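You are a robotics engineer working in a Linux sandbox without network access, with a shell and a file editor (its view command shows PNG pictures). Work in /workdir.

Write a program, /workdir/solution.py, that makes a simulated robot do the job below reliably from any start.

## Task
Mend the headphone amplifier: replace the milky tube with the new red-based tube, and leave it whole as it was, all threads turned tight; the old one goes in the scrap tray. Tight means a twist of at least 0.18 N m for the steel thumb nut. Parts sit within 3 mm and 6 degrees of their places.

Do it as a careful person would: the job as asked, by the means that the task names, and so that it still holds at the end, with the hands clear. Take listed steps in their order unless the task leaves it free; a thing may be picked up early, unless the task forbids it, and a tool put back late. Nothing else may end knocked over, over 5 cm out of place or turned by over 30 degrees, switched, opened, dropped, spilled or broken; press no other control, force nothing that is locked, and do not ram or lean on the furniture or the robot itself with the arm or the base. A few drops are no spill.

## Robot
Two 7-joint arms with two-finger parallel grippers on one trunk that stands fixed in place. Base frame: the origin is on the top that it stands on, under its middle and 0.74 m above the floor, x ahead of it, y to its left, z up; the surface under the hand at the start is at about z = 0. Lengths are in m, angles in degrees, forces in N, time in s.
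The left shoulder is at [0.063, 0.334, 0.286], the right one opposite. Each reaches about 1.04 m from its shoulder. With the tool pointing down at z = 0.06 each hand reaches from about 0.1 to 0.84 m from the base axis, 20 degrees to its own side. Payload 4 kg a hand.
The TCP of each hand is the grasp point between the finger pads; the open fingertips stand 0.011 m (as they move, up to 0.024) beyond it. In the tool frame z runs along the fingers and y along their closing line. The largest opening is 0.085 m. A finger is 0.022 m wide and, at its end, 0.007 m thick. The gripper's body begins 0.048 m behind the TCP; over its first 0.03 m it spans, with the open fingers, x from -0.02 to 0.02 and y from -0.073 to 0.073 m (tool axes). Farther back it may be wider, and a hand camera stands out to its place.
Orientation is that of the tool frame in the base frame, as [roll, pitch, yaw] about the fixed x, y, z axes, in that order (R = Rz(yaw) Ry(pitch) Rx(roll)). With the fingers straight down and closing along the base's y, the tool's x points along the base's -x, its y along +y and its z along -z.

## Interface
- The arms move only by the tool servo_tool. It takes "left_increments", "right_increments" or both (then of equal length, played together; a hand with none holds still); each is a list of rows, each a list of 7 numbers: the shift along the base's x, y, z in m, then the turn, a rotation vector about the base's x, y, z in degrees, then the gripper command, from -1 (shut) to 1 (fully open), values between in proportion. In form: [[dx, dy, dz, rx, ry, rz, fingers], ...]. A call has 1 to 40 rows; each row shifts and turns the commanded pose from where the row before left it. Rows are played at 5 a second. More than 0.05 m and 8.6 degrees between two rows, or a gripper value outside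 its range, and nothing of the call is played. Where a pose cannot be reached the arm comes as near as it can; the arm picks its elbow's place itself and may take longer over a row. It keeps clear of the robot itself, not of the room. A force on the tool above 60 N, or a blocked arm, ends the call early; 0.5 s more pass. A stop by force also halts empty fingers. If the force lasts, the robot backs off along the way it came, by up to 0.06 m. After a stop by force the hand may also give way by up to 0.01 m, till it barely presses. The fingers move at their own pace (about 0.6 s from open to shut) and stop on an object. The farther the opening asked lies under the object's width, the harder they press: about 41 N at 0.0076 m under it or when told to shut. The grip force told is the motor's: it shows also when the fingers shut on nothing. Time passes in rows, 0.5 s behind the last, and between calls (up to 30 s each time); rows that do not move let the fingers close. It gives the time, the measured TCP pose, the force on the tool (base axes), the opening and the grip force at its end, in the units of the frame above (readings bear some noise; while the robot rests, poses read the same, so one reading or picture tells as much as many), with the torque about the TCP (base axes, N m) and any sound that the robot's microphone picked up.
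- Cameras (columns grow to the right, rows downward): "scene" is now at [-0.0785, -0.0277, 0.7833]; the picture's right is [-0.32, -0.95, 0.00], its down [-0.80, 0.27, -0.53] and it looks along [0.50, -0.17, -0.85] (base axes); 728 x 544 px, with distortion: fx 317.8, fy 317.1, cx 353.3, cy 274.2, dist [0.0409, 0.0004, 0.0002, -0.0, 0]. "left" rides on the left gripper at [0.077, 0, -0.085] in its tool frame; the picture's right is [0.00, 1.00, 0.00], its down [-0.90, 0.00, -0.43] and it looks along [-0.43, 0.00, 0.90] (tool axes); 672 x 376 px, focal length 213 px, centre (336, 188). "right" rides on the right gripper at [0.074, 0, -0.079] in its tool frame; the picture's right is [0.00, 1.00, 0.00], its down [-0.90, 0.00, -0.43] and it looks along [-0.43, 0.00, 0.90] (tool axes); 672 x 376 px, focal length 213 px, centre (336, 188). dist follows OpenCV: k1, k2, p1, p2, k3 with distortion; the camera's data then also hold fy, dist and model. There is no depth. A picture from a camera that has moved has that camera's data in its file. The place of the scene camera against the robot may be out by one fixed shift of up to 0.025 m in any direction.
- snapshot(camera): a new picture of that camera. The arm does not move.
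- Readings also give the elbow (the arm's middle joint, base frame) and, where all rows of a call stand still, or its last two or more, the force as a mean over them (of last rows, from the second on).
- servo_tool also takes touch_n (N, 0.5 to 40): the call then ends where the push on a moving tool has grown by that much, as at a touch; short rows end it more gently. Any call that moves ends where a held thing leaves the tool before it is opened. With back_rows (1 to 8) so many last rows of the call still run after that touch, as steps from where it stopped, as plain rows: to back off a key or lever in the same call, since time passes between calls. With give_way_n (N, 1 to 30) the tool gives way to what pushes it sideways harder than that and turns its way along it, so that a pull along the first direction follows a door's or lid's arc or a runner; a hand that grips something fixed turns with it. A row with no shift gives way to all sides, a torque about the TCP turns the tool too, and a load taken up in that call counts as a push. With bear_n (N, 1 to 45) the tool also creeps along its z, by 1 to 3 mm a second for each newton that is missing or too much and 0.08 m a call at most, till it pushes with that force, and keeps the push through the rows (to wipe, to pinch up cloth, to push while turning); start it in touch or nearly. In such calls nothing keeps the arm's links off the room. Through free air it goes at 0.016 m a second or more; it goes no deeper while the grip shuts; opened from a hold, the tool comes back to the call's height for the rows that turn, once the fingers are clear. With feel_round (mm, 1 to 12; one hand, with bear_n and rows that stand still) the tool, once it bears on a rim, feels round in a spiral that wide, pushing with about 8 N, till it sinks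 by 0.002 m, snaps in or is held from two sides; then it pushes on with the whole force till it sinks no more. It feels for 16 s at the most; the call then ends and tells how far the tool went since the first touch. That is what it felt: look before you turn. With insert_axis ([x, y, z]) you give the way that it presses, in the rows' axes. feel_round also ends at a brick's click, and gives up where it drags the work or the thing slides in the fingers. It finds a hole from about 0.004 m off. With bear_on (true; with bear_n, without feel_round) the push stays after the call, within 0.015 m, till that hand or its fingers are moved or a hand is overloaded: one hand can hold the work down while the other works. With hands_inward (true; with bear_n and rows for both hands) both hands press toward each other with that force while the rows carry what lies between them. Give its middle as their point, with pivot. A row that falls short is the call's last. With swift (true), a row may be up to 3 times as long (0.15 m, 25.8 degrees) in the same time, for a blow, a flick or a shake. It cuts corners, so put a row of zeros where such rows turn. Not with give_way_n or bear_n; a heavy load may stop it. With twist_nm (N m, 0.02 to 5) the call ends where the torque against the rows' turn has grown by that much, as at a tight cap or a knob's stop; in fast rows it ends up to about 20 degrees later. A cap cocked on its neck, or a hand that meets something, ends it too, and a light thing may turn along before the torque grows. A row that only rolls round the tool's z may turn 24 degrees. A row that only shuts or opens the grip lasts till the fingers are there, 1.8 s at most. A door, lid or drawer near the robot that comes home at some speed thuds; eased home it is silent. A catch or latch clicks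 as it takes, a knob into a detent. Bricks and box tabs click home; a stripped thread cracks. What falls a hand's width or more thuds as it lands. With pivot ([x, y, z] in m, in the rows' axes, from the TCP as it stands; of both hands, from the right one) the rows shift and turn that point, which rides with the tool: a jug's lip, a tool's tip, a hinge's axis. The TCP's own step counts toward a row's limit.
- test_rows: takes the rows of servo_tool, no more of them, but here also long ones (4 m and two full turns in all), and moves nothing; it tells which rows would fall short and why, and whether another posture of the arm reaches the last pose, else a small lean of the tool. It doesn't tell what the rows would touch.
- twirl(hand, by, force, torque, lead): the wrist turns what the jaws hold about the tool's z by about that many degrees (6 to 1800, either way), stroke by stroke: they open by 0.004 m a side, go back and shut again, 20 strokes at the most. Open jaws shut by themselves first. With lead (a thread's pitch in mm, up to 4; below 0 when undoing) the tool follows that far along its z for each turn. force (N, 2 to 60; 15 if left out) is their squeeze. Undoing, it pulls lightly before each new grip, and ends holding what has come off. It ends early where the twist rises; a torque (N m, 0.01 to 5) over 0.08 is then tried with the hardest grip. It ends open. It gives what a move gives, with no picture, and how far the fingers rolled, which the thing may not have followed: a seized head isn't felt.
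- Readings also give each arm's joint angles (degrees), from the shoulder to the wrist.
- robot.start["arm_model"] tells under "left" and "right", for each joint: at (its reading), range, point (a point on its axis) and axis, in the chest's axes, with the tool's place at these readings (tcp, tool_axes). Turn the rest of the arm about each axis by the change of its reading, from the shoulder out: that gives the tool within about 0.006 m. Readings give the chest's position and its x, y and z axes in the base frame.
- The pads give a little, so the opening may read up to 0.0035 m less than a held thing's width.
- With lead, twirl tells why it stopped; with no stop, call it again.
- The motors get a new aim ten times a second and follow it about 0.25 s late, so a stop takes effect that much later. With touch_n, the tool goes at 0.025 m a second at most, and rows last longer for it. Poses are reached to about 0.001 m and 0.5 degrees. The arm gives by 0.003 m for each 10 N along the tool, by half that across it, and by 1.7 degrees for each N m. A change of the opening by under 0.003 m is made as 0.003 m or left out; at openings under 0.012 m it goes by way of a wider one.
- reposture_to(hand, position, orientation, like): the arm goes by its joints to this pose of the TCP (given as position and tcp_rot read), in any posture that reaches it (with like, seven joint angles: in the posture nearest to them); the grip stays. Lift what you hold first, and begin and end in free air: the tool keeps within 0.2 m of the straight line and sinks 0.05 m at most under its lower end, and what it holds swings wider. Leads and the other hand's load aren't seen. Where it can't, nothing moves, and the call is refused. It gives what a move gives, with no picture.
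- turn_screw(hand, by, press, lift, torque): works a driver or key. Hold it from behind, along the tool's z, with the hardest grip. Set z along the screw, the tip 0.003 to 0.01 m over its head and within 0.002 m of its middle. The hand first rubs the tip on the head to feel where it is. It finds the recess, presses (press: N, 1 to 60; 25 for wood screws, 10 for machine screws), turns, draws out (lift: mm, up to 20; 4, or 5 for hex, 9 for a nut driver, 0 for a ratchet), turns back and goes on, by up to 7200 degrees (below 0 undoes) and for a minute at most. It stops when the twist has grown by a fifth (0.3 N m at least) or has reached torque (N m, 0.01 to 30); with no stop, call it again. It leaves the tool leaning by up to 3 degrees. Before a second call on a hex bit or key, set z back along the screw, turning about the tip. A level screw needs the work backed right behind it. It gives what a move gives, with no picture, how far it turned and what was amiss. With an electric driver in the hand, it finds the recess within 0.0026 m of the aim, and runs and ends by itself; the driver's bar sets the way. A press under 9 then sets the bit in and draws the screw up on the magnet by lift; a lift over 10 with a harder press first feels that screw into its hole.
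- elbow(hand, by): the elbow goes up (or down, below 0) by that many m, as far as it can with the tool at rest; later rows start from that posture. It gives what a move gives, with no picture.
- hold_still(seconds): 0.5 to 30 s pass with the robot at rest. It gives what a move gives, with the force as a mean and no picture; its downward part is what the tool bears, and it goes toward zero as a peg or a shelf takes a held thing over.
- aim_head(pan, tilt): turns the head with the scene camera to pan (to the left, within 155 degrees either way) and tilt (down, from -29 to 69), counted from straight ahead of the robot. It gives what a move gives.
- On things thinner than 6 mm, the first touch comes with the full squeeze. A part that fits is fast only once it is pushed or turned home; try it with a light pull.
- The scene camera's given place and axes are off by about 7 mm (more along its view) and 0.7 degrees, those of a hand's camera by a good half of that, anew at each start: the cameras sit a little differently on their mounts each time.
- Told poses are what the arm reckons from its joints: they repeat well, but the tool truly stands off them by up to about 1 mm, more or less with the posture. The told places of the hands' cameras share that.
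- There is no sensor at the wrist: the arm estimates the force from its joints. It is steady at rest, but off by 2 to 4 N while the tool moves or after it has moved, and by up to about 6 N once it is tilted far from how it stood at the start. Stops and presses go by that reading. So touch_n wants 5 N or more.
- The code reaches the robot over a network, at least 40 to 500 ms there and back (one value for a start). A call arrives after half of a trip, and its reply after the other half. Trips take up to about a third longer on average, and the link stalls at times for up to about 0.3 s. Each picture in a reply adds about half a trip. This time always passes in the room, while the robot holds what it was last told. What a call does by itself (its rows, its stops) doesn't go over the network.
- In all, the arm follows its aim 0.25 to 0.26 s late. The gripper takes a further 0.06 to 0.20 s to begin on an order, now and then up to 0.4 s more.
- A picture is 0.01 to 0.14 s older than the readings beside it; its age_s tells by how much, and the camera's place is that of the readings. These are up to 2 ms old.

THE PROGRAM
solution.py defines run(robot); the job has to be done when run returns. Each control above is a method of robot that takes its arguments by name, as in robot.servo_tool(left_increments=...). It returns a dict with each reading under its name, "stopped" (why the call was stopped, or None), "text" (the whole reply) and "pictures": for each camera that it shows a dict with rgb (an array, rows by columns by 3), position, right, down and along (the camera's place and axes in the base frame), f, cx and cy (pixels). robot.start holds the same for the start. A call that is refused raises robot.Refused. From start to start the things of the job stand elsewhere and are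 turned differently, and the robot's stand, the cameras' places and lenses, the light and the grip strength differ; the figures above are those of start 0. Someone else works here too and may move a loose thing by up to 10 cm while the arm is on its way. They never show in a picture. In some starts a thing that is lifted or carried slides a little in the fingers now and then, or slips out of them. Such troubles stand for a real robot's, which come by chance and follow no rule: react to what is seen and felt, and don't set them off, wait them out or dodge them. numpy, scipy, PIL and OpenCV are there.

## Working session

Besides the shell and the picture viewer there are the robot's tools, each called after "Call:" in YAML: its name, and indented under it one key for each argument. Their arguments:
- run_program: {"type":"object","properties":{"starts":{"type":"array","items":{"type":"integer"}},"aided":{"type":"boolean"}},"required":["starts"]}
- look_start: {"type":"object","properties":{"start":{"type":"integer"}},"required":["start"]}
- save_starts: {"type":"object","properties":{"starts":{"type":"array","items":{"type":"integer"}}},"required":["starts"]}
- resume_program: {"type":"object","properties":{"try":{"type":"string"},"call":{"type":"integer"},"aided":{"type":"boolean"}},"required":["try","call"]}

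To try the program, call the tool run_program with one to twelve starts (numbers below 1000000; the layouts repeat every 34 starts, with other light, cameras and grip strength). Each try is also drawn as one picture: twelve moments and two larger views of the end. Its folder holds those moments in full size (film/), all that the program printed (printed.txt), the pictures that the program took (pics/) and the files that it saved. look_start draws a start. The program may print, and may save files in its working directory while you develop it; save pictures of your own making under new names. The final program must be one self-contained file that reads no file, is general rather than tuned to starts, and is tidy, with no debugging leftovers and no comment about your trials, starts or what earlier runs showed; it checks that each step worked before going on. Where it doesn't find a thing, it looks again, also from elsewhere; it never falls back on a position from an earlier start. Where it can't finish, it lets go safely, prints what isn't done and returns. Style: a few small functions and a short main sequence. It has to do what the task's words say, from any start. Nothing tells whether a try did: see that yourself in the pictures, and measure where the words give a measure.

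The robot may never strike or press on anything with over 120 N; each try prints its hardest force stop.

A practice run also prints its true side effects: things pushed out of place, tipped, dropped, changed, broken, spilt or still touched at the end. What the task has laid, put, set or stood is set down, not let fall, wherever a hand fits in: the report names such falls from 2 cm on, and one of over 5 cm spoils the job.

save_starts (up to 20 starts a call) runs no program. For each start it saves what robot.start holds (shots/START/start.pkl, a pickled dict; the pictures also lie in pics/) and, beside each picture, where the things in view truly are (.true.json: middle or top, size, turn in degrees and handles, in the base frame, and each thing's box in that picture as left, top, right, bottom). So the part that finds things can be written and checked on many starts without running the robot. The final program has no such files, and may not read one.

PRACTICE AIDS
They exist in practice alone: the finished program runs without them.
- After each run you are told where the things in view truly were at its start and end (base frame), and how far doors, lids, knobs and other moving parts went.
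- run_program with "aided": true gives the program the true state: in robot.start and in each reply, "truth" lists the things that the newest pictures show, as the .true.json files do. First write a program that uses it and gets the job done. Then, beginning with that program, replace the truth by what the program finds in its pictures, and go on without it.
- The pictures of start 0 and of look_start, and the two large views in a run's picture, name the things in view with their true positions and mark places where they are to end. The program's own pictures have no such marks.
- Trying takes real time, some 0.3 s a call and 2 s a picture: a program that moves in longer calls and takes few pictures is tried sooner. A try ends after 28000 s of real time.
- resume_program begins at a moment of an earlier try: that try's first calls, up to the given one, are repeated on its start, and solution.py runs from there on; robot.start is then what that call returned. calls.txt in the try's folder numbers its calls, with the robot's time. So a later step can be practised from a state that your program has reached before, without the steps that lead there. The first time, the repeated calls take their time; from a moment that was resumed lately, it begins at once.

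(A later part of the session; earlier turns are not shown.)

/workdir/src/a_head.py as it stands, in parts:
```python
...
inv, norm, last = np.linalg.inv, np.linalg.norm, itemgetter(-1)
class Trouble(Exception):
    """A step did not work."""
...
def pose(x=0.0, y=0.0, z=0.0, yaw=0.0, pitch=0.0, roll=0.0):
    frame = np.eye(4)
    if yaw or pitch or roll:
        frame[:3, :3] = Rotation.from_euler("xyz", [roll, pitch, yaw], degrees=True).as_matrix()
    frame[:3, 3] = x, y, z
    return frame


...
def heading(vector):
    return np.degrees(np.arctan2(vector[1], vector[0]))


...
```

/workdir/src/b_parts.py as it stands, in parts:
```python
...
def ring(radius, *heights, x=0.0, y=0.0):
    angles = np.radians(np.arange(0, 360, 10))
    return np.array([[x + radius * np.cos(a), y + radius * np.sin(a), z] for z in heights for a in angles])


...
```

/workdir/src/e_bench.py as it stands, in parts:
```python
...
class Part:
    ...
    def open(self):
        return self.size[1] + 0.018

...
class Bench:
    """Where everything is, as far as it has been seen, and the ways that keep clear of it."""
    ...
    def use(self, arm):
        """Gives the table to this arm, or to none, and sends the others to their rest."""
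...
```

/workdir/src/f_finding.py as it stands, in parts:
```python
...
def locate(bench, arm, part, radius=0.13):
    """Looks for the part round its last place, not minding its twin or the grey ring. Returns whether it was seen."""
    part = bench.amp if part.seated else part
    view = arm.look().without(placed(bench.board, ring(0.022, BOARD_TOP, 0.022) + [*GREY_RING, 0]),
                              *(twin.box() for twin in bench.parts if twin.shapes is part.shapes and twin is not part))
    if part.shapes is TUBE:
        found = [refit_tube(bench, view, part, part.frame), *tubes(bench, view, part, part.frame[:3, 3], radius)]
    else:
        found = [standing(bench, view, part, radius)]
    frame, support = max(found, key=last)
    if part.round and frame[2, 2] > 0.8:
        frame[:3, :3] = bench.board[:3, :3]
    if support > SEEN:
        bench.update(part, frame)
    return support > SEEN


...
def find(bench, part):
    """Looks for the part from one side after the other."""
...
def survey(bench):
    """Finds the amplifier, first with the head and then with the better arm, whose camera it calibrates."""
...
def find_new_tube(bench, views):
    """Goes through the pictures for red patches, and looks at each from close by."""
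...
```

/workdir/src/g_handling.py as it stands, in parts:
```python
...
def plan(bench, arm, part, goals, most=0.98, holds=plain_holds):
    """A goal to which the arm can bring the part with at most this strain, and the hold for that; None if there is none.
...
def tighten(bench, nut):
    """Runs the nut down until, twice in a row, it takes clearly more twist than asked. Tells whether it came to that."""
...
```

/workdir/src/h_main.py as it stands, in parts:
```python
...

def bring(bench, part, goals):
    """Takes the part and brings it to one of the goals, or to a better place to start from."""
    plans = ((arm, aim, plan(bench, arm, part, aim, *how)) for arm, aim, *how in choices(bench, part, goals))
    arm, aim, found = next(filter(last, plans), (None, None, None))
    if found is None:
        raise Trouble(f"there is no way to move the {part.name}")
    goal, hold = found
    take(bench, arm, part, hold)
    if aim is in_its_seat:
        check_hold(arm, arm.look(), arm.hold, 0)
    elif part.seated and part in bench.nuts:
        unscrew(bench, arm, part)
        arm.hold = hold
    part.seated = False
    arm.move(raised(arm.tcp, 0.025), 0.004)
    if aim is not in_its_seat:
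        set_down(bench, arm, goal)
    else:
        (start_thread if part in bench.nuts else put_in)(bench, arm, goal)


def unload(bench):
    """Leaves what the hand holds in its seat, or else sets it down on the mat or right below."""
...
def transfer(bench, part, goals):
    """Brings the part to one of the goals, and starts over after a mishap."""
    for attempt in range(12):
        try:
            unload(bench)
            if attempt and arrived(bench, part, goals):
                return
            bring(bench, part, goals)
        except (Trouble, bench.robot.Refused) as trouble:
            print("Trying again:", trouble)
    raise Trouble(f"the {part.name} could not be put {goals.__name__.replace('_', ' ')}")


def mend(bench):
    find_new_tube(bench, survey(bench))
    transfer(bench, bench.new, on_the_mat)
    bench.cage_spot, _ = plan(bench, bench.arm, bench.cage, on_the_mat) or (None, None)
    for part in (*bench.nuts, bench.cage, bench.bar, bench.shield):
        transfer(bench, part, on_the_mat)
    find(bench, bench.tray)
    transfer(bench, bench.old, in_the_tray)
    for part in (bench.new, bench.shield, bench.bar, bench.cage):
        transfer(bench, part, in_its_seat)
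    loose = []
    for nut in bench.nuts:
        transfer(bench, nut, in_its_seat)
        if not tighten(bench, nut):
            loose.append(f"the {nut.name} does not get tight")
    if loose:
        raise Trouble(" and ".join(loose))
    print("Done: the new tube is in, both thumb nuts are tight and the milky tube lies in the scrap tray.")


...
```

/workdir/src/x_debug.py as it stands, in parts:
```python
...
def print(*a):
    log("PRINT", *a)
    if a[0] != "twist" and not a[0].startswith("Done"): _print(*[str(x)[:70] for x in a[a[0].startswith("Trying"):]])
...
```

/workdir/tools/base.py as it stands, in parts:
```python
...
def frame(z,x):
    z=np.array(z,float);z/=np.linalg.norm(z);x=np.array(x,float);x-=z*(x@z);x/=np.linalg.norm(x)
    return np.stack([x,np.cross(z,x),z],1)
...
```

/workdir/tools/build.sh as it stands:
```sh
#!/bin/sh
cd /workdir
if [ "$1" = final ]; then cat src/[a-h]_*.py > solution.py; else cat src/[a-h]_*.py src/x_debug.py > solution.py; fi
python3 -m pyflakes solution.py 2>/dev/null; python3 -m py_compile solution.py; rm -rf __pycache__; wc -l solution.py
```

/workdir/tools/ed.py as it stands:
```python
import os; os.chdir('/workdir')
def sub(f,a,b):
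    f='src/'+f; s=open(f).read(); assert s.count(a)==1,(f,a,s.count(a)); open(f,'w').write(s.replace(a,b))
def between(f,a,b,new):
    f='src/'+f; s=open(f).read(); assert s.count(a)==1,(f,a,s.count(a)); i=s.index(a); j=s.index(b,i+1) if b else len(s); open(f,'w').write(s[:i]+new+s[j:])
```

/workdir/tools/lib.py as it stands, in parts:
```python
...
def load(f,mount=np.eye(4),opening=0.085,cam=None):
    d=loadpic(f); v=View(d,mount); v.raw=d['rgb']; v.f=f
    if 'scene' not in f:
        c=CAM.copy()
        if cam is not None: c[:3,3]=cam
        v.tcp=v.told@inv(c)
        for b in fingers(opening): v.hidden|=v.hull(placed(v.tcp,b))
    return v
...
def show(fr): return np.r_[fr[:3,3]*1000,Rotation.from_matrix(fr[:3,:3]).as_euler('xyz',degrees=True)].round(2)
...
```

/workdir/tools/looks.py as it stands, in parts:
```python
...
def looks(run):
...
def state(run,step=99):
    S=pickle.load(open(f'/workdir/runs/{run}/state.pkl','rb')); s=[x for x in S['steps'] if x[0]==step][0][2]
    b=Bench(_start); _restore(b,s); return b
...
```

```bash
cd /workdir && grep -h "PROBE\|twist m" runs/050_start*/log.txt; grep -B8 -A8 "slipped" runs/050_start53/log.txt | cut -c1-200
```

```text
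[116] PROBE factory left thumb nut grip 34.8 3:-0.13 6:-0.22 9:-0.17 12:-0.30 15:-0.21 18:-0.13 21:-0.09 24:-0.11 27:-0.13 30:-0.12 33:-0.19 36:-0.16 39:-0.17 42:-0.18 45:-0.18 48:-0.08 51:-0.20 54:-0.12 57:-0.23 60:-0.15 63:-0.10 66:-0.21 69:-0.20 71:-0.15 75:-0.08 78:-0.14 80:-0.10 84:-0.14 86:-0.28 89:-0.26 92:-0.14 95:-0.16 98:-0.04 101:-0.13 104:-0.14 107:-0.11 110:-0.13 113:-0.15 116:-0.13 118:-0.11 121:-0.16 124:-0.13 127:-0.12 130:-0.17 133:-0.18
[181] PROBE factory right thumb nut grip 35.3 3:-0.10 6:-0.10 9:-0.18 12:-0.10 15:-0.22 18:-0.15 21:-0.19 24:-0.14 27:-0.18 30:-0.19 33:-0.15 36:-0.17 39:-0.17 42:-0.18 45:-0.12 48:0.03 51:-0.04 54:-0.05 57:-0.10 60:-0.17 63:-0.22 66:-0.17 69:-0.24 72:-0.18 75:-0.14 78:-0.16 81:-0.10 84:-0.10 87:-0.09 90:-0.18 93:-0.16 96:-0.17 99:-0.12 102:-0.14 105:-0.19 108:-0.16 111:-0.16 114:-0.14 117:-0.13 120:-0.14 123:-0.11 126:-0.15 129:-0.08 132:-0.07 135:-0.15
[942]    twist mean -0.14 top -0.06
[959]    twist mean -0.10 top -0.04
[1044]    twist mean 0.17 top 0.33
[1059]    twist mean 0.06 top 0.19
[1122]    twist mean -0.10 top -0.04
[1139]    twist mean -0.17 top -0.11
[1227]    twist mean 0.14 top 0.28
[1246]    twist mean 0.09 top 0.22
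[1322] PROBE mine left thumb nut grip 34.0 0:-0.06 0:-0.22 0:-0.39 1:-0.36 3:-0.30 6:-0.49 9:-0.60 12:-0.36 15:-0.35 18:-0.31 22:-0.19 24:-0.19 28:-0.18 31:-0.20 34:-0.16 37:-0.10 40:-0.09 43:-0.18 46:-0.16 49:-0.12 52:-0.15 55:-0.11 58:-0.27 61:-0.21 64:-0.25 67:-0.28 70:-0.16 73:-0.07 77:-0.25 80:-0.24 83:-0.17 86:-0.11 89:-0.13 92:-0.11 95:-0.26 98:-0.27 101:-0.22 104:-0.16 107:-0.10 110:-0.16 113:-0.17 116:-0.24 119:-0.14 122:-0.17 125:-0.14
[1392] PROBE mine right thumb nut grip 33.9 0:-0.30 0:-0.32 0:-0.20 1:-0.14 1:-0.22 1:-0.25 1:-0.33 1:-0.32 2:-0.37 2:-0.40 2:-0.45 3:-0.28 3:-0.30 3:-0.30 3:-0.30 3:-0.23 3:-0.31 4:-0.36 4:-0.35 6:-0.39 9:-0.20 12:-0.44 15:-0.21 18:-0.37 21:-0.34 24:-0.15 27:-0.19 31:-0.08 34:-0.08 37:-0.09 40:-0.16 43:-0.14 46:-0.19 49:-0.10 52:-0.18 55:-0.19 58:-0.18 61:-0.14 64:-0.20 67:-0.19 70:-0.15 73:-0.13 76:-0.12 79:-0.18 82:-0.20
[111] PROBE factory left thumb nut grip 39.0 2:0.01 5:-0.03 9:-0.03 11:-0.01 15:-0.06 18:-0.15 21:-0.20 24:-0.14 27:-0.22 30:-0.11 33:-0.06 36:-0.13 39:-0.08 42:-0.02 45:-0.07 48:-0.04 51:-0.11 54:-0.04 57:-0.15 60:-0.01 63:-0.04 66:-0.05 69:-0.06 72:-0.10 75:-0.13 78:-0.14 81:-0.09 84:-0.10 87:-0.05 90:0.01 93:-0.04 96:-0.08 99:-0.01 102:0.02 105:0.02 108:0.00 111:-0.10 114:0.06 118:-0.01 121:-0.09 124:-0.02 126:-0.07 130:0.01 132:-0.06 136:-0.01
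[172] PROBE factory right thumb nut grip 39.8 3:-0.05 6:-0.20 9:-0.13 12:-0.07 15:-0.13 18:-0.10 21:-0.07 24:-0.02 27:0.02 29:-0.14 33:-0.04 36:-0.08 39:-0.03 42:-0.02 44:-0.03 48:0.01 51:0.08 54:-0.01 56:0.01 60:-0.13 63:-0.03 65:-0.11 69:-0.04 71:0.04 74:-0.08 78:0.00 80:0.04 83:-0.03 86:-0.02 89:0.05 92:0.01 95:-0.11 98:-0.15 101:-0.15 104:-0.07 107:-0.09 110:-0.04 113:0.01 116:-0.07 119:-0.13 122:-0.11 125:-0.08 128:-0.01 131:-0.07 134:-0.09
[907]    twist mean -0.18 top -0.09
[926]    twist mean -0.13 top -0.07
[1010]    twist mean 0.03 top 0.14
[1024]    twist mean -0.01 top 0.21
[1082]    twist mean -0.21 top -0.13
[1098]    twist mean -0.21 top -0.15
[1184]    twist mean 0.05 top 0.14
[1198]    twist mean -0.03 top 0.12
[1266] PROBE mine left thumb nut grip 38.6 0:-0.40 0:-0.34 1:-0.36 1:-0.48 1:-0.53 1:-0.62 2:-0.65 2:-0.48 2:-0.38 2:-0.52 2:-0.48 2:-0.41 2:-0.17 2:-0.42 3:-0.38 3:-0.47 3:-0.59 3:-0.50 4:-0.44 4:-0.44 4:-0.55 4:-0.38 4:-0.34 4:-0.29 4:-0.38 5:-0.54 5:-0.68 5:-0.45 6:-0.53 6:-0.57 6:-0.33 6:-0.34 6:-0.27 6:-0.30 6:-0.31 7:-0.32 7:-0.56 7:-0.63 8:-0.49 8:-0.63 8:-0.46 8:-0.46 9:-0.24 9:-0.24 9:-0.29
[1330] PROBE mine right thumb nut grip 39.4 0:-0.37 0:-0.45 0:-0.21 0:-0.29 0:-0.19 0:-0.30 1:-0.48 1:-0.55 1:-0.47 1:-0.65 1:-0.57 1:-0.43 2:-0.45 2:-0.44 2:-0.23 2:-0.28 2:-0.37 2:-0.49 2:-0.63 2:-0.40 2:-0.51 3:-0.44 3:-0.36 3:-0.17 3:-0.31 3:-0.33 3:-0.37 3:-0.40 3:-0.56 3:-0.56 4:-0.46 4:-0.58 4:-0.41 4:-0.47 4:-0.28 4:-0.26 4:-0.17 4:-0.36 4:-0.56 5:-0.58 5:-0.52 5:-0.49 5:-0.37 5:-0.38 6:-0.32
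[510]      #20 standing right thumb nut sup 0.84 264.0 70.3 10.0 / 0 0 -0 err [-0.3 -0.3 -0.5] 
[510] STEP 6 transfer cage
[510]   plan right cage on_the_mat 0.85 plain 175.0 55.0 10.0 / 0 0 90 hold 0.0 0.0 86.0 / 180 0 180 
[518]      #21 standing amplifier sup 0.81 -0.4 0.7 0.0 / 0 0 0 err [-0.6 -0.6 -0.5] yaw 0.1 
[524]      #22 standing amplifier sup 0.79 -0.6 0.6 0.0 / 0 0 0 err [-0.5 -0.7 -0.5] yaw 0.0 
[530]   took 0.056 36.1 q [ 46.  20.  17. 116.  -8.  44. -69.] F [0.8 1.6 0.8]
[534]    slide servo_tool cage [  2.   2. -88.] tilt 7 z 0.204
[534]    ! servo_tool ['stopped in row 5 (right hand): the held thing left the tool; the commanded pose is now the measured one'] [0.3645, -0.1313, 0.2439] [-0.3, 1.8, -3.0] 0.0455
[534] PRINT Trying again: the cage slipped out of the fingers
[534]      #23 standing cage sup 0.45 -2.4 3.3 60.0 / 0 0 0 err [ -2.5  -4.2 -10. ] yaw 0.1 tilt 6 cpu 3.7
[534]   plan right cage on_the_mat 0.85 plain 175.0 55.0 10.0 / 0 0 90 hold 0.0 0.0 86.0 / 180 0 180 
[540]      #24 standing cage sup 0.53 -1.9 2.3 60.0 / 0 0 -0 err [ -2.1  -3.2 -10. ] yaw -0.0 tilt 6 cpu 3.8
[546]      #25 standing cage sup 0.55 -2.2 1.9 60.0 / 0 0 -0 err [ -1.6  -3.1 -10. ] yaw -0.1 tilt 6 
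[551]   took 0.056 35.2 q [ 46.  20.  17. 116.  -8.  44. -70.] F [0.5 3.6 0.5]
[553]    slide servo_tool cage [-0.  1.  9.] tilt 0 z 0.132
[568]    push True from 175.7 54.2 100.6 / -0 0 90 to 175.4 53.5 1.4 / -0 -0 90 F [ 0.2  0.7 -0.6]
[568]   let go cage 174.8 54.2 1.4 / -0 -0 90 F [ 0.2  0.7 -0.6] w 0.056
--
[815] STEP 14 transfer cage
[815]   plan right cage in_its_seat 0.85 plain -0.2 0.0 59.0 / 0 0 -0 hold 0.0 0.0 86.0 / 180 0 180 
[820]      #57 standing cage sup 0.79 174.9 55.4 10.0 / 0 0 90 err [ 0.2 -0.7  0. ] yaw -0.3 
[822]      #58 standing cage sup 0.79 175.5 55.4 10.0 / 0 0 90 err [-0.2 -0.4 -0. ] yaw -0.1 
[831]   took 0.056 35.0 q [ 57.  22.  -8. 127.   7.  31. -26.] F [0.1 1.5 0. ]
[831]      #59 held cage d -0.5 -0.7 86.3 / 180 0 180 err [-0.2 -0.4  0. ] yaw -0.1 w 0.056
[836]    slide servo_tool cage [   7.   -9. -167.] tilt 0 z 0.223
[836]    ! servo_tool ['heard: thud', 'stopped in row 8 (right hand): the held thing left the tool; the commanded pose is now the measured one'] [0.2022, -0.0453, 0.2628] [0.0, 1.3, -1.2] 0.0485
[836] PRINT Trying again: the cage slipped out of the fingers
[836]      #60 standing cage sup 0.81 164.2 56.3 10.0 / 0 0 90 err [ 0.2 -0.  -0. ] yaw -0.3 cpu 1.8
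[836]   plan right cage in_its_seat 0.85 plain -0.2 0.0 59.0 / 0 0 -0 hold 0.0 0.0 86.0 / 180 0 180 
[841]      #61 standing cage sup 0.85 164.2 56.6 10.0 / 0 0 90 err [-0.  -0.2  0. ] yaw -0.4 
[843]      #62 standing cage sup 0.84 164.3 56.5 10.0 / 0 0 90 err [ 0.  -0.1  0. ] yaw -0.4 
[848]   took 0.056 35.1 q [ 54.  22.  -9. 128.   7.  30. -24.] F [1.  0.  0.2]
[848]      #63 held cage d 0.0 0.4 85.9 / -180 0 180 err [ 0.2 -0.1 -0. ] yaw -0.3 w 0.056
[857]      #64 held cage d 0.1 0.5 86.0 / -180 0 180 err [-0.4 -0.3 -0.4] yaw -0.1 w 0.056
[857]      #64 standing amplifier sup 0.85 -0.7 0.4 0.0 / 0 0 -0 err [-0.3 -0.6 -0.5] yaw -0.1 
```

```bash
cd /workdir && python3 - <<'E'
import pickle,glob
import numpy as np
for run in ['049_start58','050_start58']+[r.split('/')[-1] for r in sorted(glob.glob('runs/049_start*')+glob.glob('runs/047_start*'))]:
    S=pickle.load(open(f'runs/{run}/state.pkl','rb')); out=[]; prev=None
    steps=[(s[1],s[0]) for s in S['steps']]
    for L in S['looks']:
        T={t['name']:t for t in L['truth']}
        if 'tube shield' in T and 'headphone amplifier' in T:
            d=(T['tube shield']['yaw']-T['headphone amplifier']['yaw']+180)%360-180
            if prev is None or abs(d-prev)>1.5: out.append(f"s{max([n for t,n in steps if t<=L['t']] or [0])}:{d:.0f}"); prev=d
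    print(run,' '.join(out))
E
```

```text
049_start58 s1:0 s9:6
050_start58 s1:0 s12:9 s13:13
047_start29 s1:0
047_start40 s1:0
047_start42 s2:0
047_start43 s1:0
047_start44 s1:0 s9:-90 s12:0
047_start45 s1:0 s12:-8 s12:-17
047_start46 s1:0
047_start47 s2:0 s9:8
047_start48 s1:0
047_start49 s1:0 s9:-90 s12:0
047_start50 s1:0
047_start51 s1:0
049_start42 s2:0
049_start45 s1:0
049_start52 s1:0
049_start53 s2:0 s12:-6 s13:-8
049_start54 s2:0
049_start55 s1:0 s9:-90 s12:1
049_start56 s1:0
049_start57 s1:0
049_start58 s1:0 s9:6
049_start59 s2:0
049_start60 s1:0
049_start61 s1:0
```

```bash
cd /workdir && python3 - <<'E'
exec(open('tools/ed.py').read())
sub('f_finding.py','''    if part.round and frame[2, 2] > 0.8:
        frame[:3, :3] = bench.board[:3, :3]
''','''    if part.round and frame[2, 2] > 0.8:
        frame[:3, :3] = max(bench.board @ part.turns, key=lambda square: square[:3, 0] @ frame[:3, 0])[:3, :3]
''')
sub('f_finding.py','''    """Looks for the part round its last place, not minding its twin or the grey ring. Returns whether it was seen."""
''','''    """Looks for the part round its last place, not minding its twin or the grey ring. Returns whether it was seen.

    The frame of a round part is set square to the board, so that the fingers fit between it and a wall.
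    """
''')
between('h_main.py','def mend(bench):',None,'''def stand_the_new_tube_up(bench):
    find_new_tube(bench, survey(bench))
    transfer(bench, bench.new, on_the_mat)


def open_the_amplifier(bench):
    bench.cage_spot, _ = plan(bench, bench.arm, bench.cage, on_the_mat) or (None, None)
    for part in (*bench.nuts, bench.cage, bench.bar, bench.shield):
        transfer(bench, part, on_the_mat)


def scrap_the_milky_tube(bench):
    find(bench, bench.tray)
    transfer(bench, bench.old, in_the_tray)


def put_the_new_tube_in(bench):
    transfer(bench, bench.new, in_its_seat)


def close_the_amplifier(bench):
    for part in (bench.shield, bench.bar, bench.cage):
        transfer(bench, part, in_its_seat)


def screw_both_nuts_tight(bench):
    loose = []
    for nut in bench.nuts:
        transfer(bench, nut, in_its_seat)
        if not tighten(bench, nut):
            loose.append(f"the {nut.name} does not get tight")
    if loose:
        raise Trouble(" and ".join(loose))


def run(robot):
    bench = Bench(robot)
    to_do = [stand_the_new_tube_up, open_the_amplifier, scrap_the_milky_tube,
             put_the_new_tube_in, close_the_amplifier, screw_both_nuts_tight]
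    try:
        while to_do:
            to_do[0](bench)
            del to_do[0]
        print("Done: the new tube is in, both thumb nuts are tight and the milky tube lies in the scrap tray.")
    except (Trouble, robot.Refused) as trouble:
        print(f"Stopped: {trouble}. Not done: {', '.join(map(in_words, to_do))}.")
    with suppress(Trouble, robot.Refused):
        unload(bench)
    with suppress(Trouble, robot.Refused):
        bench.use(None)
''')
sub('h_main.py','''    raise Trouble(f"the {part.name} could not be put {goals.__name__.replace('_', ' ')}")
''','''    raise Trouble(f"the {part.name} could not be put {in_words(goals)}")
''')
sub('h_main.py','''def bring(bench, part, goals):''','''def in_words(function):
    return function.__name__.replace("_", " ")


def bring(bench, part, goals):''')
E
tools/build.sh; python3 - <<'E'
exec(open('/workdir/tools/looks.py').read())
b=state('049_start55',12); p=b.shield; f=p.frame@pose(yaw=-80)
print(show(inv(b.board)@p.frame), heading((inv(b.board)@max(b.board @ p.turns, key=lambda square: square[:3, 0] @ f[:3, 0]))[:3,0]))
E
```

```text
1383 solution.py
[ 24.7  158.95  10.     0.     0.    -0.  ] -89.99999999999999
```

Call:
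run_program:
  starts: [62,63,64,65,66,67,68,69,70,71,72,73]
  aided: true

```text
start 62: the program ran to its end; ended at 1000 s after 574 calls; force stops 0; side effects: none; picture: runs/051_start62/film.png
truly, at the start (base frame, m): tube shield middle [0.366, -0.129, 0.097], turned 135.0 degrees; tube cage middle [0.366, -0.129, 0.105], turned 135.0 degrees; output tube middle [0.395, -0.159, 0.096], turned 135.0 degrees; output tube middle [0.336, -0.1, 0.096], turned 135.0 degrees; red-based tube middle [0.267, 0.1, 0.014], turned 51.0 degrees; steel thumb nut middle [0.417, -0.18, 0.158], turned 135.0 degrees; steel thumb nut middle [0.315, -0.078, 0.158], turned 135.0 degrees; scrap top [0.525, -0.278, 0.014], turned 135.0 degrees; scrap tray middle [0.525, -0.278, 0.023], turned 135.0 degrees; blue tape carton middle [0.279, -0.583, 0.009], turned 132.0 degrees; red tape carton middle [0.389, -0.7, 0.009], turned 139.0 degrees; headphone amplifier middle [0.343, -0.152, 0.085], turned 135.0 degrees
truly, at the end (base frame, m): tube cage middle [0.368, -0.126, 0.105], turned 136.0 degrees; red-based tube middle [0.367, -0.127, 0.096], turned 37.0 degrees; steel thumb nut middle [0.419, -0.177, 0.158], turned -97.0 degrees; steel thumb nut middle [0.315, -0.077, 0.158], turned -67.0 degrees; milky tube middle [0.521, -0.271, 0.028], turned -20.0 degrees; scrap top [0.526, -0.278, 0.014], turned 135.0 degrees; blue tape carton middle [0.279, -0.583, 0.009], turned 132.0 degrees; red tape carton middle [0.389, -0.7, 0.009], turned 139.0 degrees
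end 18 cpu 28

start 63: the program ran to its end; ended at 933 s after 577 calls; force stops 0; side effects: none; picture: runs/051_start63/film.png
truly, at the start (base frame, m): tube shield middle [0.183, -0.1, 0.097], turned -90.0 degrees; tube cage middle [0.183, -0.1, 0.105], turned -90.0 degrees; red-based tube middle [0.08, -0.219, 0.014], turned -118.0 degrees; steel thumb nut middle [0.183, -0.028, 0.158], turned -90.0 degrees; steel thumb nut middle [0.183, -0.172, 0.158], turned -90.0 degrees; scrap top [0.175, 0.118, 0.014], turned -90.0 degrees; blue tape carton middle [0.565, 0.16, 0.009], turned -93.0 degrees; amp leaflet middle [0.534, -0.446, 0.133], turned -89.0 degrees; headphone amplifier middle [0.215, -0.1, 0.085], turned -90.0 degrees; black project board middle [0.26, -0.1, 0.011], turned -90.0 degrees; red tape carton middle [0.57, 0.32, 0.009], turned -86.0 degrees
truly, at the end (base frame, m): tube shield middle [0.183, -0.097, 0.097], turned -91.0 degrees; tube cage middle [0.183, -0.097, 0.105], turned -91.0 degrees; steel thumb nut middle [0.184, -0.025, 0.158], turned -94.0 degrees; steel thumb nut middle [0.182, -0.169, 0.158], turned -160.0 degrees; milky tube middle [0.16, 0.119, 0.028], turned -30.0 degrees; scrap top [0.176, 0.119, 0.014], turned -90.0 degrees; yellow band t-shirt middle [0.273, -0.665, 0.035], its own corners (two of the hem, then the upper outer ends) [[0.193, -0.659, 0.002], [0.272, -0.639, 0.001], [0.291, -0.763, 0.001], [0.213, -0.592, 0.003]], the middle of its top edge [0.366, -0.717, 0.002], 18% lying open; small brown tray middle [0.098, -0.768, 0.009], turned -90.0 degrees; blue patch plug middle [0.02, 0.607, 0.006], turned 0.0 degrees; orange patch lead middle [0.07, 0.563, 0.003]; blue patch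 plug middle [-0.02, 0.607, 0.006], turned 0.0 degrees; blue patch lead middle [0.0, 0.507, 0.003]; orange patch plug middle [0.05, 0.463, 0.006], turned 0.0 degrees; orange cloth middle [0.31, 0.534, 0.018], its own corners [[0.297, 0.542, 0.001], [0.24, 0.448, 0.002], [0.333, 0.529, 0.003], [0.354, 0.663, -0.001]], 29% lying open; white patch lead middle [-0.07, 0.562, 0.003]; white patch plug middle [-0.05, 0.463, 0.006], turned 0.0 degrees
end 18 cpu 36

start 64: the program ran to its end; ended at 1075 s after 551 calls; force stops 0; side effects: none; picture: runs/051_start64/film.png
truly, at the start (base frame, m): tube shield middle [0.183, -0.1, 0.097], turned -90.0 degrees; tube cage middle [0.183, -0.1, 0.105], turned -90.0 degrees; red-based tube middle [0.084, -0.238, 0.014], turned 25.0 degrees; steel thumb nut middle [0.183, -0.028, 0.158], turned -90.0 degrees; steel thumb nut middle [0.183, -0.172, 0.158], turned -90.0 degrees; scrap top [0.175, 0.118, 0.014], turned -90.0 degrees; blue tape carton middle [0.565, 0.16, 0.009], turned -93.0 degrees; amp leaflet middle [0.542, -0.488, 0.133], turned -88.0 degrees; headphone amplifier middle [0.215, -0.1, 0.085], turned -90.0 degrees; black project board middle [0.26, -0.1, 0.011], turned -90.0 degrees; red tape carton middle [0.57, 0.32, 0.009], turned -86.0 degrees
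truly, at the end (base frame, m): tube shield middle [0.184, -0.097, 0.097], turned -91.0 degrees; tube cage middle [0.184, -0.097, 0.105], turned -91.0 degrees; steel thumb nut middle [0.185, -0.025, 0.158], turned -95.0 degrees; steel thumb nut middle [0.183, -0.169, 0.158], turned 81.0 degrees; milky tube middle [0.164, 0.121, 0.028], turned -25.0 degrees; scrap top [0.176, 0.118, 0.014], turned -90.0 degrees; yellow band t-shirt middle [0.273, -0.665, 0.035], its own corners (two of the hem, then the upper outer ends) [[0.193, -0.659, 0.002], [0.272, -0.639, 0.001], [0.291, -0.763, 0.001], [0.213, -0.592, 0.003]], the middle of its top edge [0.366, -0.717, 0.002], 18% lying open; small brown tray middle [0.098, -0.768, 0.009], turned -90.0 degrees; blue patch plug middle [0.02, 0.607, 0.006], turned 0.0 degrees; orange patch lead middle [0.07, 0.563, 0.003]; blue patch plug middle [-0.02, 0.607, 0.006], turned 0.0 degrees; blue patch lead middle [0.0, 0.507, 0.003]; orange patch plug middle [0.05, 0.463, 0.006], turned 0.0 degrees; orange cloth middle [0.31, 0.534, 0.018], its own corners [[0.297, 0.542, 0.001], [0.24, 0.448, 0.002], [0.333, 0.529, 0.003], [0.354, 0.663, -0.001]], 29% lying open; white patch lead middle [-0.07, 0.562, 0.003]; white patch plug middle [-0.05, 0.463, 0.006], turned 0.0 degrees
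end 18 cpu 49

start 65: the program ran to its end; ended at 987 s after 573 calls; force stops 0; side effects: none; picture: runs/051_start65/film.png
truly, at the start (base frame, m): tube shield middle [0.183, -0.1, 0.097], turned -90.0 degrees; tube cage middle [0.183, -0.1, 0.105], turned -90.0 degrees; red-based tube middle [0.191, -0.249, 0.024], turned 62.0 degrees; steel thumb nut middle [0.183, -0.028, 0.158], turned -90.0 degrees; steel thumb nut middle [0.183, -0.172, 0.158], turned -90.0 degrees; scrap top [0.175, 0.118, 0.014], turned -90.0 degrees; blue tape carton middle [0.565, 0.16, 0.009], turned -93.0 degrees; amp leaflet middle [0.518, -0.481, 0.133], turned -91.0 degrees; headphone amplifier middle [0.215, -0.1, 0.085], turned -90.0 degrees; red tape carton middle [0.57, 0.32, 0.009], turned -86.0 degrees; black project board middle [0.26, -0.1, 0.011], turned -90.0 degrees
truly, at the end (base frame, m): tube shield middle [0.179, -0.097, 0.097], turned -90.0 degrees; tube cage middle [0.18, -0.096, 0.105], turned -90.0 degrees; steel thumb nut middle [0.18, -0.024, 0.158], turned -97.0 degrees; steel thumb nut middle [0.18, -0.168, 0.158], turned 82.0 degrees; milky tube middle [0.16, 0.119, 0.028], turned -29.0 degrees; scrap top [0.175, 0.119, 0.014], turned -90.0 degrees; yellow band t-shirt middle [0.273, -0.665, 0.035], its own corners (two of the hem, then the upper outer ends) [[0.193, -0.659, 0.002], [0.272, -0.639, 0.001], [0.291, -0.763, 0.001], [0.213, -0.592, 0.003]], the middle of its top edge [0.366, -0.717, 0.002], 18% lying open; small brown tray middle [0.098, -0.768, 0.009], turned -90.0 degrees; blue patch plug middle [0.02, 0.607, 0.006], turned 0.0 degrees; orange patch lead middle [0.07, 0.563, 0.003]; blue patch plug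 middle [-0.02, 0.607, 0.006], turned 0.0 degrees; blue patch lead middle [0.0, 0.507, 0.003]; orange patch plug middle [0.05, 0.463, 0.006], turned 0.0 degrees; orange cloth middle [0.31, 0.534, 0.018], its own corners [[0.297, 0.542, 0.001], [0.24, 0.448, 0.002], [0.333, 0.529, 0.003], [0.354, 0.663, -0.001]], 29% lying open; white patch lead middle [-0.07, 0.562, 0.003]; white patch plug middle [-0.05, 0.463, 0.006], turned 0.0 degrees
end 18 cpu 59

start 66: the program ran to its end; ended at 1134 s after 531 calls; force stops 0; side effects: none; picture: runs/051_start66/film.png
truly, at the start (base frame, m): tube shield middle [0.183, -0.1, 0.097], turned -90.0 degrees; tube cage middle [0.183, -0.1, 0.105], turned -90.0 degrees; red-based tube middle [0.207, -0.248, 0.024], turned 170.0 degrees; steel thumb nut middle [0.183, -0.028, 0.158], turned -90.0 degrees; steel thumb nut middle [0.183, -0.172, 0.158], turned -90.0 degrees; scrap top [0.175, 0.118, 0.014], turned -90.0 degrees; amp leaflet middle [0.531, -0.508, 0.133], turned -92.0 degrees; headphone amplifier middle [0.215, -0.1, 0.085], turned -90.0 degrees; blue tape carton middle [0.565, 0.16, 0.009], turned -93.0 degrees; black project board middle [0.26, -0.1, 0.011], turned -90.0 degrees
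truly, at the end (base frame, m): tube shield middle [0.184, -0.1, 0.097], turned -91.0 degrees; tube cage middle [0.184, -0.1, 0.105], turned -91.0 degrees; steel thumb nut middle [0.185, -0.028, 0.158], turned -96.0 degrees; steel thumb nut middle [0.184, -0.172, 0.158], turned 78.0 degrees; milky tube middle [0.175, 0.106, 0.028], turned 146.0 degrees; scrap top [0.175, 0.117, 0.014], turned -90.0 degrees; yellow band t-shirt middle [0.273, -0.665, 0.035], its own corners (two of the hem, then the upper outer ends) [[0.193, -0.659, 0.002], [0.272, -0.639, 0.001], [0.291, -0.763, 0.001], [0.213, -0.592, 0.003]], the middle of its top edge [0.366, -0.717, 0.002], 18% lying open; blue patch plug middle [0.02, 0.607, 0.006], turned 0.0 degrees; orange patch lead middle [0.07, 0.563, 0.003]; small brown tray middle [0.098, -0.768, 0.009], turned -90.0 degrees; blue patch plug middle [-0.02, 0.607, 0.006], turned 0.0 degrees; blue patch lead middle [0.0, 0.507, 0.003]; orange patch plug middle [0.05, 0.463, 0.006], turned 0.0 degrees; orange cloth middle [0.31, 0.534, 0.018], its own corners [[0.297, 0.542, 0.001], [0.24, 0.448, 0.002], [0.333, 0.529, 0.003], [0.354, 0.663, -0.001]], 29% lying open; white patch lead middle [-0.07, 0.562, 0.003]; white patch plug middle [-0.05, 0.463, 0.006], turned 0.0 degrees
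end 18 cpu 46

start 67: the program ran to its end; ended at 1089 s after 595 calls; force stops 0; side effects: none; picture: runs/051_start67/film.png
truly, at the start (base frame, m): tube shield middle [0.183, -0.1, 0.097], turned -90.0 degrees; tube cage middle [0.183, -0.1, 0.105], turned -90.0 degrees; red-based tube middle [0.22, -0.366, 0.024], turned 174.0 degrees; steel thumb nut middle [0.183, -0.028, 0.158], turned -90.0 degrees; steel thumb nut middle [0.183, -0.172, 0.158], turned -90.0 degrees; scrap top [0.175, 0.118, 0.014], turned -90.0 degrees; headphone amplifier middle [0.215, -0.1, 0.085], turned -90.0 degrees; blue tape carton middle [0.565, 0.16, 0.009], turned -93.0 degrees
truly, at the end (base frame, m): tube shield middle [0.189, -0.1, 0.097], turned -91.0 degrees; tube cage middle [0.189, -0.101, 0.105], turned -90.0 degrees; steel thumb nut middle [0.188, -0.028, 0.158], turned -94.0 degrees; steel thumb nut middle [0.188, -0.172, 0.158], turned -97.0 degrees; milky tube middle [0.157, 0.108, 0.028], turned -31.0 degrees; scrap top [0.176, 0.117, 0.014], turned -90.0 degrees; yellow band t-shirt middle [0.273, -0.665, 0.035], its own corners (two of the hem, then the upper outer ends) [[0.193, -0.659, 0.002], [0.272, -0.639, 0.001], [0.291, -0.763, 0.001], [0.213, -0.592, 0.003]], the middle of its top edge [0.366, -0.717, 0.002], 18% lying open; small brown tray middle [0.098, -0.768, 0.009], turned -90.0 degrees; blue patch plug middle [0.02, 0.607, 0.006], turned 0.0 degrees; orange patch lead middle [0.07, 0.563, 0.003]; blue patch plug middle [-0.02, 0.607, 0.006], turned 0.0 degrees; blue patch lead middle [0.0, 0.507, 0.003]; orange patch plug middle [0.05, 0.463, 0.006], turned 0.0 degrees; orange cloth middle [0.31, 0.534,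 0.018], its own corners [[0.297, 0.542, 0.001], [0.24, 0.448, 0.002], [0.333, 0.529, 0.003], [0.354, 0.663, -0.001]], 29% lying open; white patch lead middle [-0.07, 0.562, 0.003]; white patch plug middle [-0.05, 0.463, 0.006], turned 0.0 degrees
the left arm fell short
end 18 cpu 59

start 68: the program ran to its end; ended at 753 s after 475 calls; force stops 0; side effects: none; picture: runs/051_start68/film.png
truly, at the start (base frame, m): tube shield middle [0.366, -0.129, 0.097], turned 135.0 degrees; tube cage middle [0.366, -0.129, 0.105], turned 135.0 degrees; red-based tube middle [0.315, 0.068, 0.014], turned -23.0 degrees; steel thumb nut middle [0.417, -0.18, 0.158], turned 135.0 degrees; steel thumb nut middle [0.315, -0.078, 0.158], turned 135.0 degrees; scrap top [0.525, -0.278, 0.014], turned 135.0 degrees; headphone amplifier middle [0.343, -0.152, 0.085], turned 135.0 degrees; scrap tray middle [0.525, -0.278, 0.023], turned 135.0 degrees
truly, at the end (base frame, m): tube cage middle [0.367, -0.129, 0.105], turned 135.0 degrees; red-based tube middle [0.366, -0.13, 0.096], turned 31.0 degrees; steel thumb nut middle [0.401, -0.332, 0.023], turned 128.0 degrees; steel thumb nut middle [0.13, 0.009, 0.018], turned -61.0 degrees; milky tube middle [0.527, -0.271, 0.028], turned 178.0 degrees; scrap top [0.526, -0.278, 0.014], turned 135.0 degrees; blue tape carton middle [0.279, -0.583, 0.009], turned 132.0 degrees; red tape carton middle [0.389, -0.7, 0.009], turned 139.0 degrees
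the left thumb nut slipped out of the fingers
the left thumb nut is not where it was
the left thumb nut is not where it was
the left thumb nut is not where it was
the left thumb nut is not where it was
the left thumb nut is not where it was
the left thumb nut is not where it was
the left thumb nut is not where it was
the left thumb nut is not where it was
the left thumb nut is not where it was
the left thumb nut is not where it was
the left thumb nut is not where it was
Stopped: the left thumb nut could not be put in its seat. Not done: sc
end 15 cpu 55

start 69: the program ran to its end; ended at 979 s after 567 calls; force stops 0; side effects: none; picture: runs/051_start69/film.png
truly, at the start (base frame, m): tube shield middle [0.183, -0.1, 0.097], turned -90.0 degrees; tube cage middle [0.183, -0.1, 0.105], turned -90.0 degrees; red-based tube middle [0.197, -0.302, 0.024], turned 46.0 degrees; steel thumb nut middle [0.183, -0.028, 0.158], turned -90.0 degrees; steel thumb nut middle [0.183, -0.172, 0.158], turned -90.0 degrees; scrap top [0.175, 0.118, 0.014], turned -90.0 degrees; amp leaflet middle [0.539, -0.575, 0.133], turned -88.0 degrees; blue tape carton middle [0.565, 0.16, 0.009], turned -93.0 degrees; yellow band t-shirt middle [0.273, -0.665, 0.035], its own corners (two of the hem, then the upper outer ends) [[0.193, -0.659, 0.002], [0.272, -0.639, 0.001], [0.291, -0.763, 0.001], [0.213, -0.592, 0.003]], the middle of its top edge [0.366, -0.717, 0.002], 18% lying open; headphone amplifier middle [0.215, -0.1, 0.085], turned -90.0 degrees; black project board middle [0.26, -0.1, 0.011], turned -90.0 degrees
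truly, at the end (base frame, m): tube shield middle [0.183, -0.093, 0.097], turned -93.0 degrees; tube cage middle [0.184, -0.093, 0.105], turned -92.0 degrees; output tube middle [0.184, -0.052, 0.096], turned -92.0 degrees; steel thumb nut middle [0.185, -0.022, 0.158], turned -101.0 degrees; steel thumb nut middle [0.18, -0.166, 0.158], turned 74.0 degrees; milky tube middle [0.172, 0.115, 0.028], turned 5.0 degrees; scrap top [0.176, 0.119, 0.014], turned -90.0 degrees; yellow band t-shirt middle [0.273, -0.665, 0.035], its own corners (two of the hem, then the upper outer ends) [[0.193, -0.659, 0.002], [0.272, -0.639, 0.001], [0.291, -0.763, 0.001], [0.213, -0.592, 0.003]], the middle of its top edge [0.366, -0.717, 0.002], 18% lying open; small brown tray middle [0.098, -0.768, 0.009], turned -90.0 degrees; blue patch plug middle [0.02, 0.607, 0.006], turned 0.0 degrees; orange patch lead middle [0.07, 0.563, 0.003]; blue patch plug middle [-0.02, 0.607, 0.006], turned 0.0 degrees; blue patch lead middle [0.0, 0.507, 0.003]; orange patch plug middle [0.05, 0.463, 0.006], turned 0.0 degrees; orange cloth middle [0.31, 0.534, 0.018], its own corners [[0.297, 0.542, 0.001], [0.24, 0.448, 0.002], [0.333, 0.529, 0.003], [0.354, 0.663, -0.001]], 29% lying open; white patch lead middle [-0.07, 0.562, 0.003]
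end 18 cpu 55

start 70: the program ran to its end; ended at 1051 s after 520 calls; force stops 0; side effects: none; picture: runs/051_start70/film.png
truly, at the start (base frame, m): tube shield middle [0.233, 0.25, 0.097], turned -90.0 degrees; tube cage middle [0.233, 0.25, 0.105], turned -90.0 degrees; red-based tube middle [0.139, -0.001, 0.014], turned -43.0 degrees; steel thumb nut middle [0.233, 0.322, 0.158], turned -90.0 degrees; steel thumb nut middle [0.233, 0.178, 0.158], turned -90.0 degrees; scrap top [0.225, 0.468, 0.014], turned -90.0 degrees; scrap tray middle [0.225, 0.468, 0.023], turned -90.0 degrees; headphone amplifier middle [0.265, 0.25, 0.085], turned -90.0 degrees; blue tape carton middle [0.615, 0.51, 0.009], turned -93.0 degrees; black project board middle [0.31, 0.25, 0.011], turned -90.0 degrees; amp leaflet middle [0.582, -0.185, 0.133], turned -89.0 degrees; red tape carton middle [0.62, 0.67, 0.009], turned -86.0 degrees
truly, at the end (base frame, m): tube shield middle [0.232, 0.25, 0.097], turned -90.0 degrees; retainer bar middle [0.233, 0.251, 0.142], turned -90.0 degrees; tube cage middle [0.232, 0.251, 0.105], turned -90.0 degrees; red-based tube middle [0.232, 0.25, 0.096], turned 57.0 degrees; steel thumb nut middle [0.232, 0.322, 0.158], turned -94.0 degrees; steel thumb nut middle [0.232, 0.178, 0.158], turned -69.0 degrees; milky tube middle [0.23, 0.465, 0.028], turned -165.0 degrees; scrap top [0.225, 0.469, 0.014], turned -90.0 degrees; orange patch plug middle [0.1, 0.813, 0.006], turned 0.0 degrees; orange patch plug middle [0.14, 0.813, 0.006], turned 0.0 degrees; white patch plug middle [0.0, 0.813, 0.006], turned 0.0 degrees; scrap tray middle [0.225, 0.469, 0.023], turned -90.0 degrees; blue patch lead middle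 [0.05, 0.857, 0.003]; purple patch lead middle [0.19, 0.858, 0.003]; white patch plug middle [-0.04, 0.813, 0.006], turned 0.0 degrees; small brown tray middle [0.148, -0.418, 0.009], turned -90.0 degrees
end 18 cpu 33

start 71: the program ran to its end; ended at 415 s after 178 calls; force stops 0; side effects: none; picture: runs/051_start71/film.png
truly, at the start (base frame, m): tube shield middle [0.183, -0.1, 0.097], turned -90.0 degrees; tube cage middle [0.183, -0.1, 0.105], turned -90.0 degrees; red-based tube middle [0.087, -0.117, 0.014], turned 140.0 degrees; steel thumb nut middle [0.183, -0.028, 0.158], turned -90.0 degrees; steel thumb nut middle [0.183, -0.172, 0.158], turned -90.0 degrees; scrap top [0.175, 0.118, 0.014], turned -90.0 degrees; amp leaflet middle [0.518, -0.476, 0.133], turned -92.0 degrees; headphone amplifier middle [0.215, -0.1, 0.085], turned -90.0 degrees; blue tape carton middle [0.565, 0.16, 0.009], turned -93.0 degrees; black project board middle [0.26, -0.1, 0.011], turned -90.0 degrees
truly, at the end (base frame, m): tube shield middle [0.178, -0.093, 0.097], turned -91.0 degrees; tube cage middle [0.178, -0.093, 0.105], turned -91.0 degrees; red-based tube middle [0.336, 0.004, 0.046], turned 20.0 degrees; steel thumb nut middle [0.348, 0.139, 0.018], turned 165.0 degrees; steel thumb nut middle [0.177, -0.165, 0.158], turned -91.0 degrees; scrap top [0.175, 0.119, 0.014], turned -90.0 degrees; yellow band t-shirt middle [0.273, -0.665, 0.035], its own corners (two of the hem, then the upper outer ends) [[0.193, -0.659, 0.002], [0.272, -0.639, 0.001], [0.291, -0.763, 0.001], [0.213, -0.592, 0.003]], the middle of its top edge [0.366, -0.717, 0.002], 18% lying open; small brown tray middle [0.098, -0.768, 0.009],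 turned -90.0 degrees; blue patch plug middle [0.02, 0.607, 0.006], turned 0.0 degrees; orange patch lead middle [0.07, 0.563, 0.003]; blue patch plug middle [-0.02, 0.607, 0.006], turned 0.0 degrees; blue patch lead middle [0.0, 0.507, 0.003]; orange patch plug middle [0.05, 0.463, 0.006], turned 0.0 degrees; orange cloth middle [0.31, 0.534, 0.018], its own corners [[0.297, 0.542, 0.001], [0.24, 0.448, 0.002], [0.333, 0.529, 0.003], [0.354, 0.663, -0.001]], 29% lying open; white patch lead middle [-0.07, 0.562, 0.003]; white patch plug middle [-0.05, 0.463, 0.006], turned 0.0 degrees
the new tube is not where it was
the right thumb nut is not where it was
the right thumb nut is not where it was
the right thumb nut is not where it was
the right thumb nut is not where it was
the right thumb nut is not where it was
the right thumb nut is not where it was
the right thumb nut is not where it was
the right thumb nut is not where it was
the right thumb nut is not where it was
the right thumb nut is not where it was
the right thumb nut is not where it was
the right thumb nut is not where it was
Stopped: the right thumb nut could not be put on the mat. Not done: op
end 5 cpu 97

start 72: the program ran to its end; ended at 1101 s after 610 calls; force stops 0; side effects: none; picture: runs/051_start72/film.png
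truly, at the start (base frame, m): tube shield middle [0.366, -0.129, 0.097], turned 135.0 degrees; tube cage middle [0.366, -0.129, 0.105], turned 135.0 degrees; output tube middle [0.395, -0.159, 0.096], turned 135.0 degrees; output tube middle [0.336, -0.1, 0.096], turned 135.0 degrees; red-based tube middle [0.326, 0.056, 0.014], turned 32.0 degrees; steel thumb nut middle [0.417, -0.18, 0.158], turned 135.0 degrees; steel thumb nut middle [0.315, -0.078, 0.158], turned 135.0 degrees; scrap top [0.525, -0.278, 0.014], turned 135.0 degrees; headphone amplifier middle [0.343, -0.152, 0.085], turned 135.0 degrees; black project board middle [0.311, -0.184, 0.011], turned 135.0 degrees; scrap tray middle [0.525, -0.278, 0.023], turned 135.0 degrees
truly, at the end (base frame, m): tube cage middle [0.365, -0.131, 0.105], turned 134.0 degrees; red-based tube middle [0.365, -0.131, 0.096], turned -102.0 degrees; steel thumb nut middle [0.415, -0.182, 0.158], turned -59.0 degrees; steel thumb nut middle [0.315, -0.079, 0.158], turned -103.0 degrees; milky tube middle [0.52, -0.274, 0.028], turned 5.0 degrees; scrap top [0.525, -0.277, 0.014], turned 135.0 degrees; blue tape carton middle [0.279, -0.583, 0.009], turned 132.0 degrees; red tape carton middle [0.389, -0.7, 0.009], turned 139.0 degrees
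end 18 cpu 52

start 73: the program ran to its end; ended at 1145 s after 583 calls; force stops 0; side effects: none; picture: runs/051_start73/film.png
truly, at the start (base frame, m): tube shield middle [0.183, -0.1, 0.097], turned -90.0 degrees; tube cage middle [0.183, -0.1, 0.105], turned -90.0 degrees; red-based tube middle [0.121, -0.508, 0.014], turned -116.0 degrees; steel thumb nut middle [0.183, -0.028, 0.158], turned -90.0 degrees; steel thumb nut middle [0.183, -0.172, 0.158], turned -90.0 degrees; scrap top [0.175, 0.118, 0.014], turned -90.0 degrees; headphone amplifier middle [0.215, -0.1, 0.085], turned -90.0 degrees; amp leaflet middle [0.538, -0.54, 0.133], turned -90.0 degrees; black project board middle [0.26, -0.1, 0.011], turned -90.0 degrees; blue tape carton middle [0.565, 0.16, 0.009], turned -93.0 degrees
truly, at the end (base frame, m): tube shield middle [0.185, -0.103, 0.097], turned -90.0 degrees; tube cage middle [0.185, -0.104, 0.105], turned -89.0 degrees; steel thumb nut middle [0.183, -0.031, 0.158], turned -125.0 degrees; steel thumb nut middle [0.185, -0.175, 0.158], turned 37.0 degrees; milky tube middle [0.171, 0.113, 0.028], turned -20.0 degrees; scrap top [0.176, 0.117, 0.014], turned -90.0 degrees; yellow band t-shirt middle [0.273, -0.665, 0.035], its own corners (two of the hem, then the upper outer ends) [[0.193, -0.659, 0.002], [0.272, -0.639, 0.001], [0.291, -0.763, 0.001], [0.213, -0.592, 0.003]], the middle of its top edge [0.366, -0.717, 0.002], 18% lying open; blue patch plug middle [0.02, 0.607, 0.006], turned 0.0 degrees; small brown tray middle [0.098, -0.768, 0.009], turned -90.0 degrees; orange patch lead middle [0.07, 0.563, 0.003]; blue patch plug middle [-0.02, 0.607, 0.006], turned 0.0 degrees; blue patch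 lead middle [0.0, 0.507, 0.003]; orange patch plug middle [0.05, 0.463, 0.006], turned 0.0 degrees; orange cloth middle [0.31, 0.534, 0.018], its own corners [[0.297, 0.542, 0.001], [0.24, 0.448, 0.002], [0.333, 0.529, 0.003], [0.354, 0.663, -0.001]], 29% lying open; white patch lead middle [-0.07, 0.562, 0.003]; white patch plug middle [-0.05, 0.463, 0.006], turned 0.0 degrees
end 18 cpu 39
```

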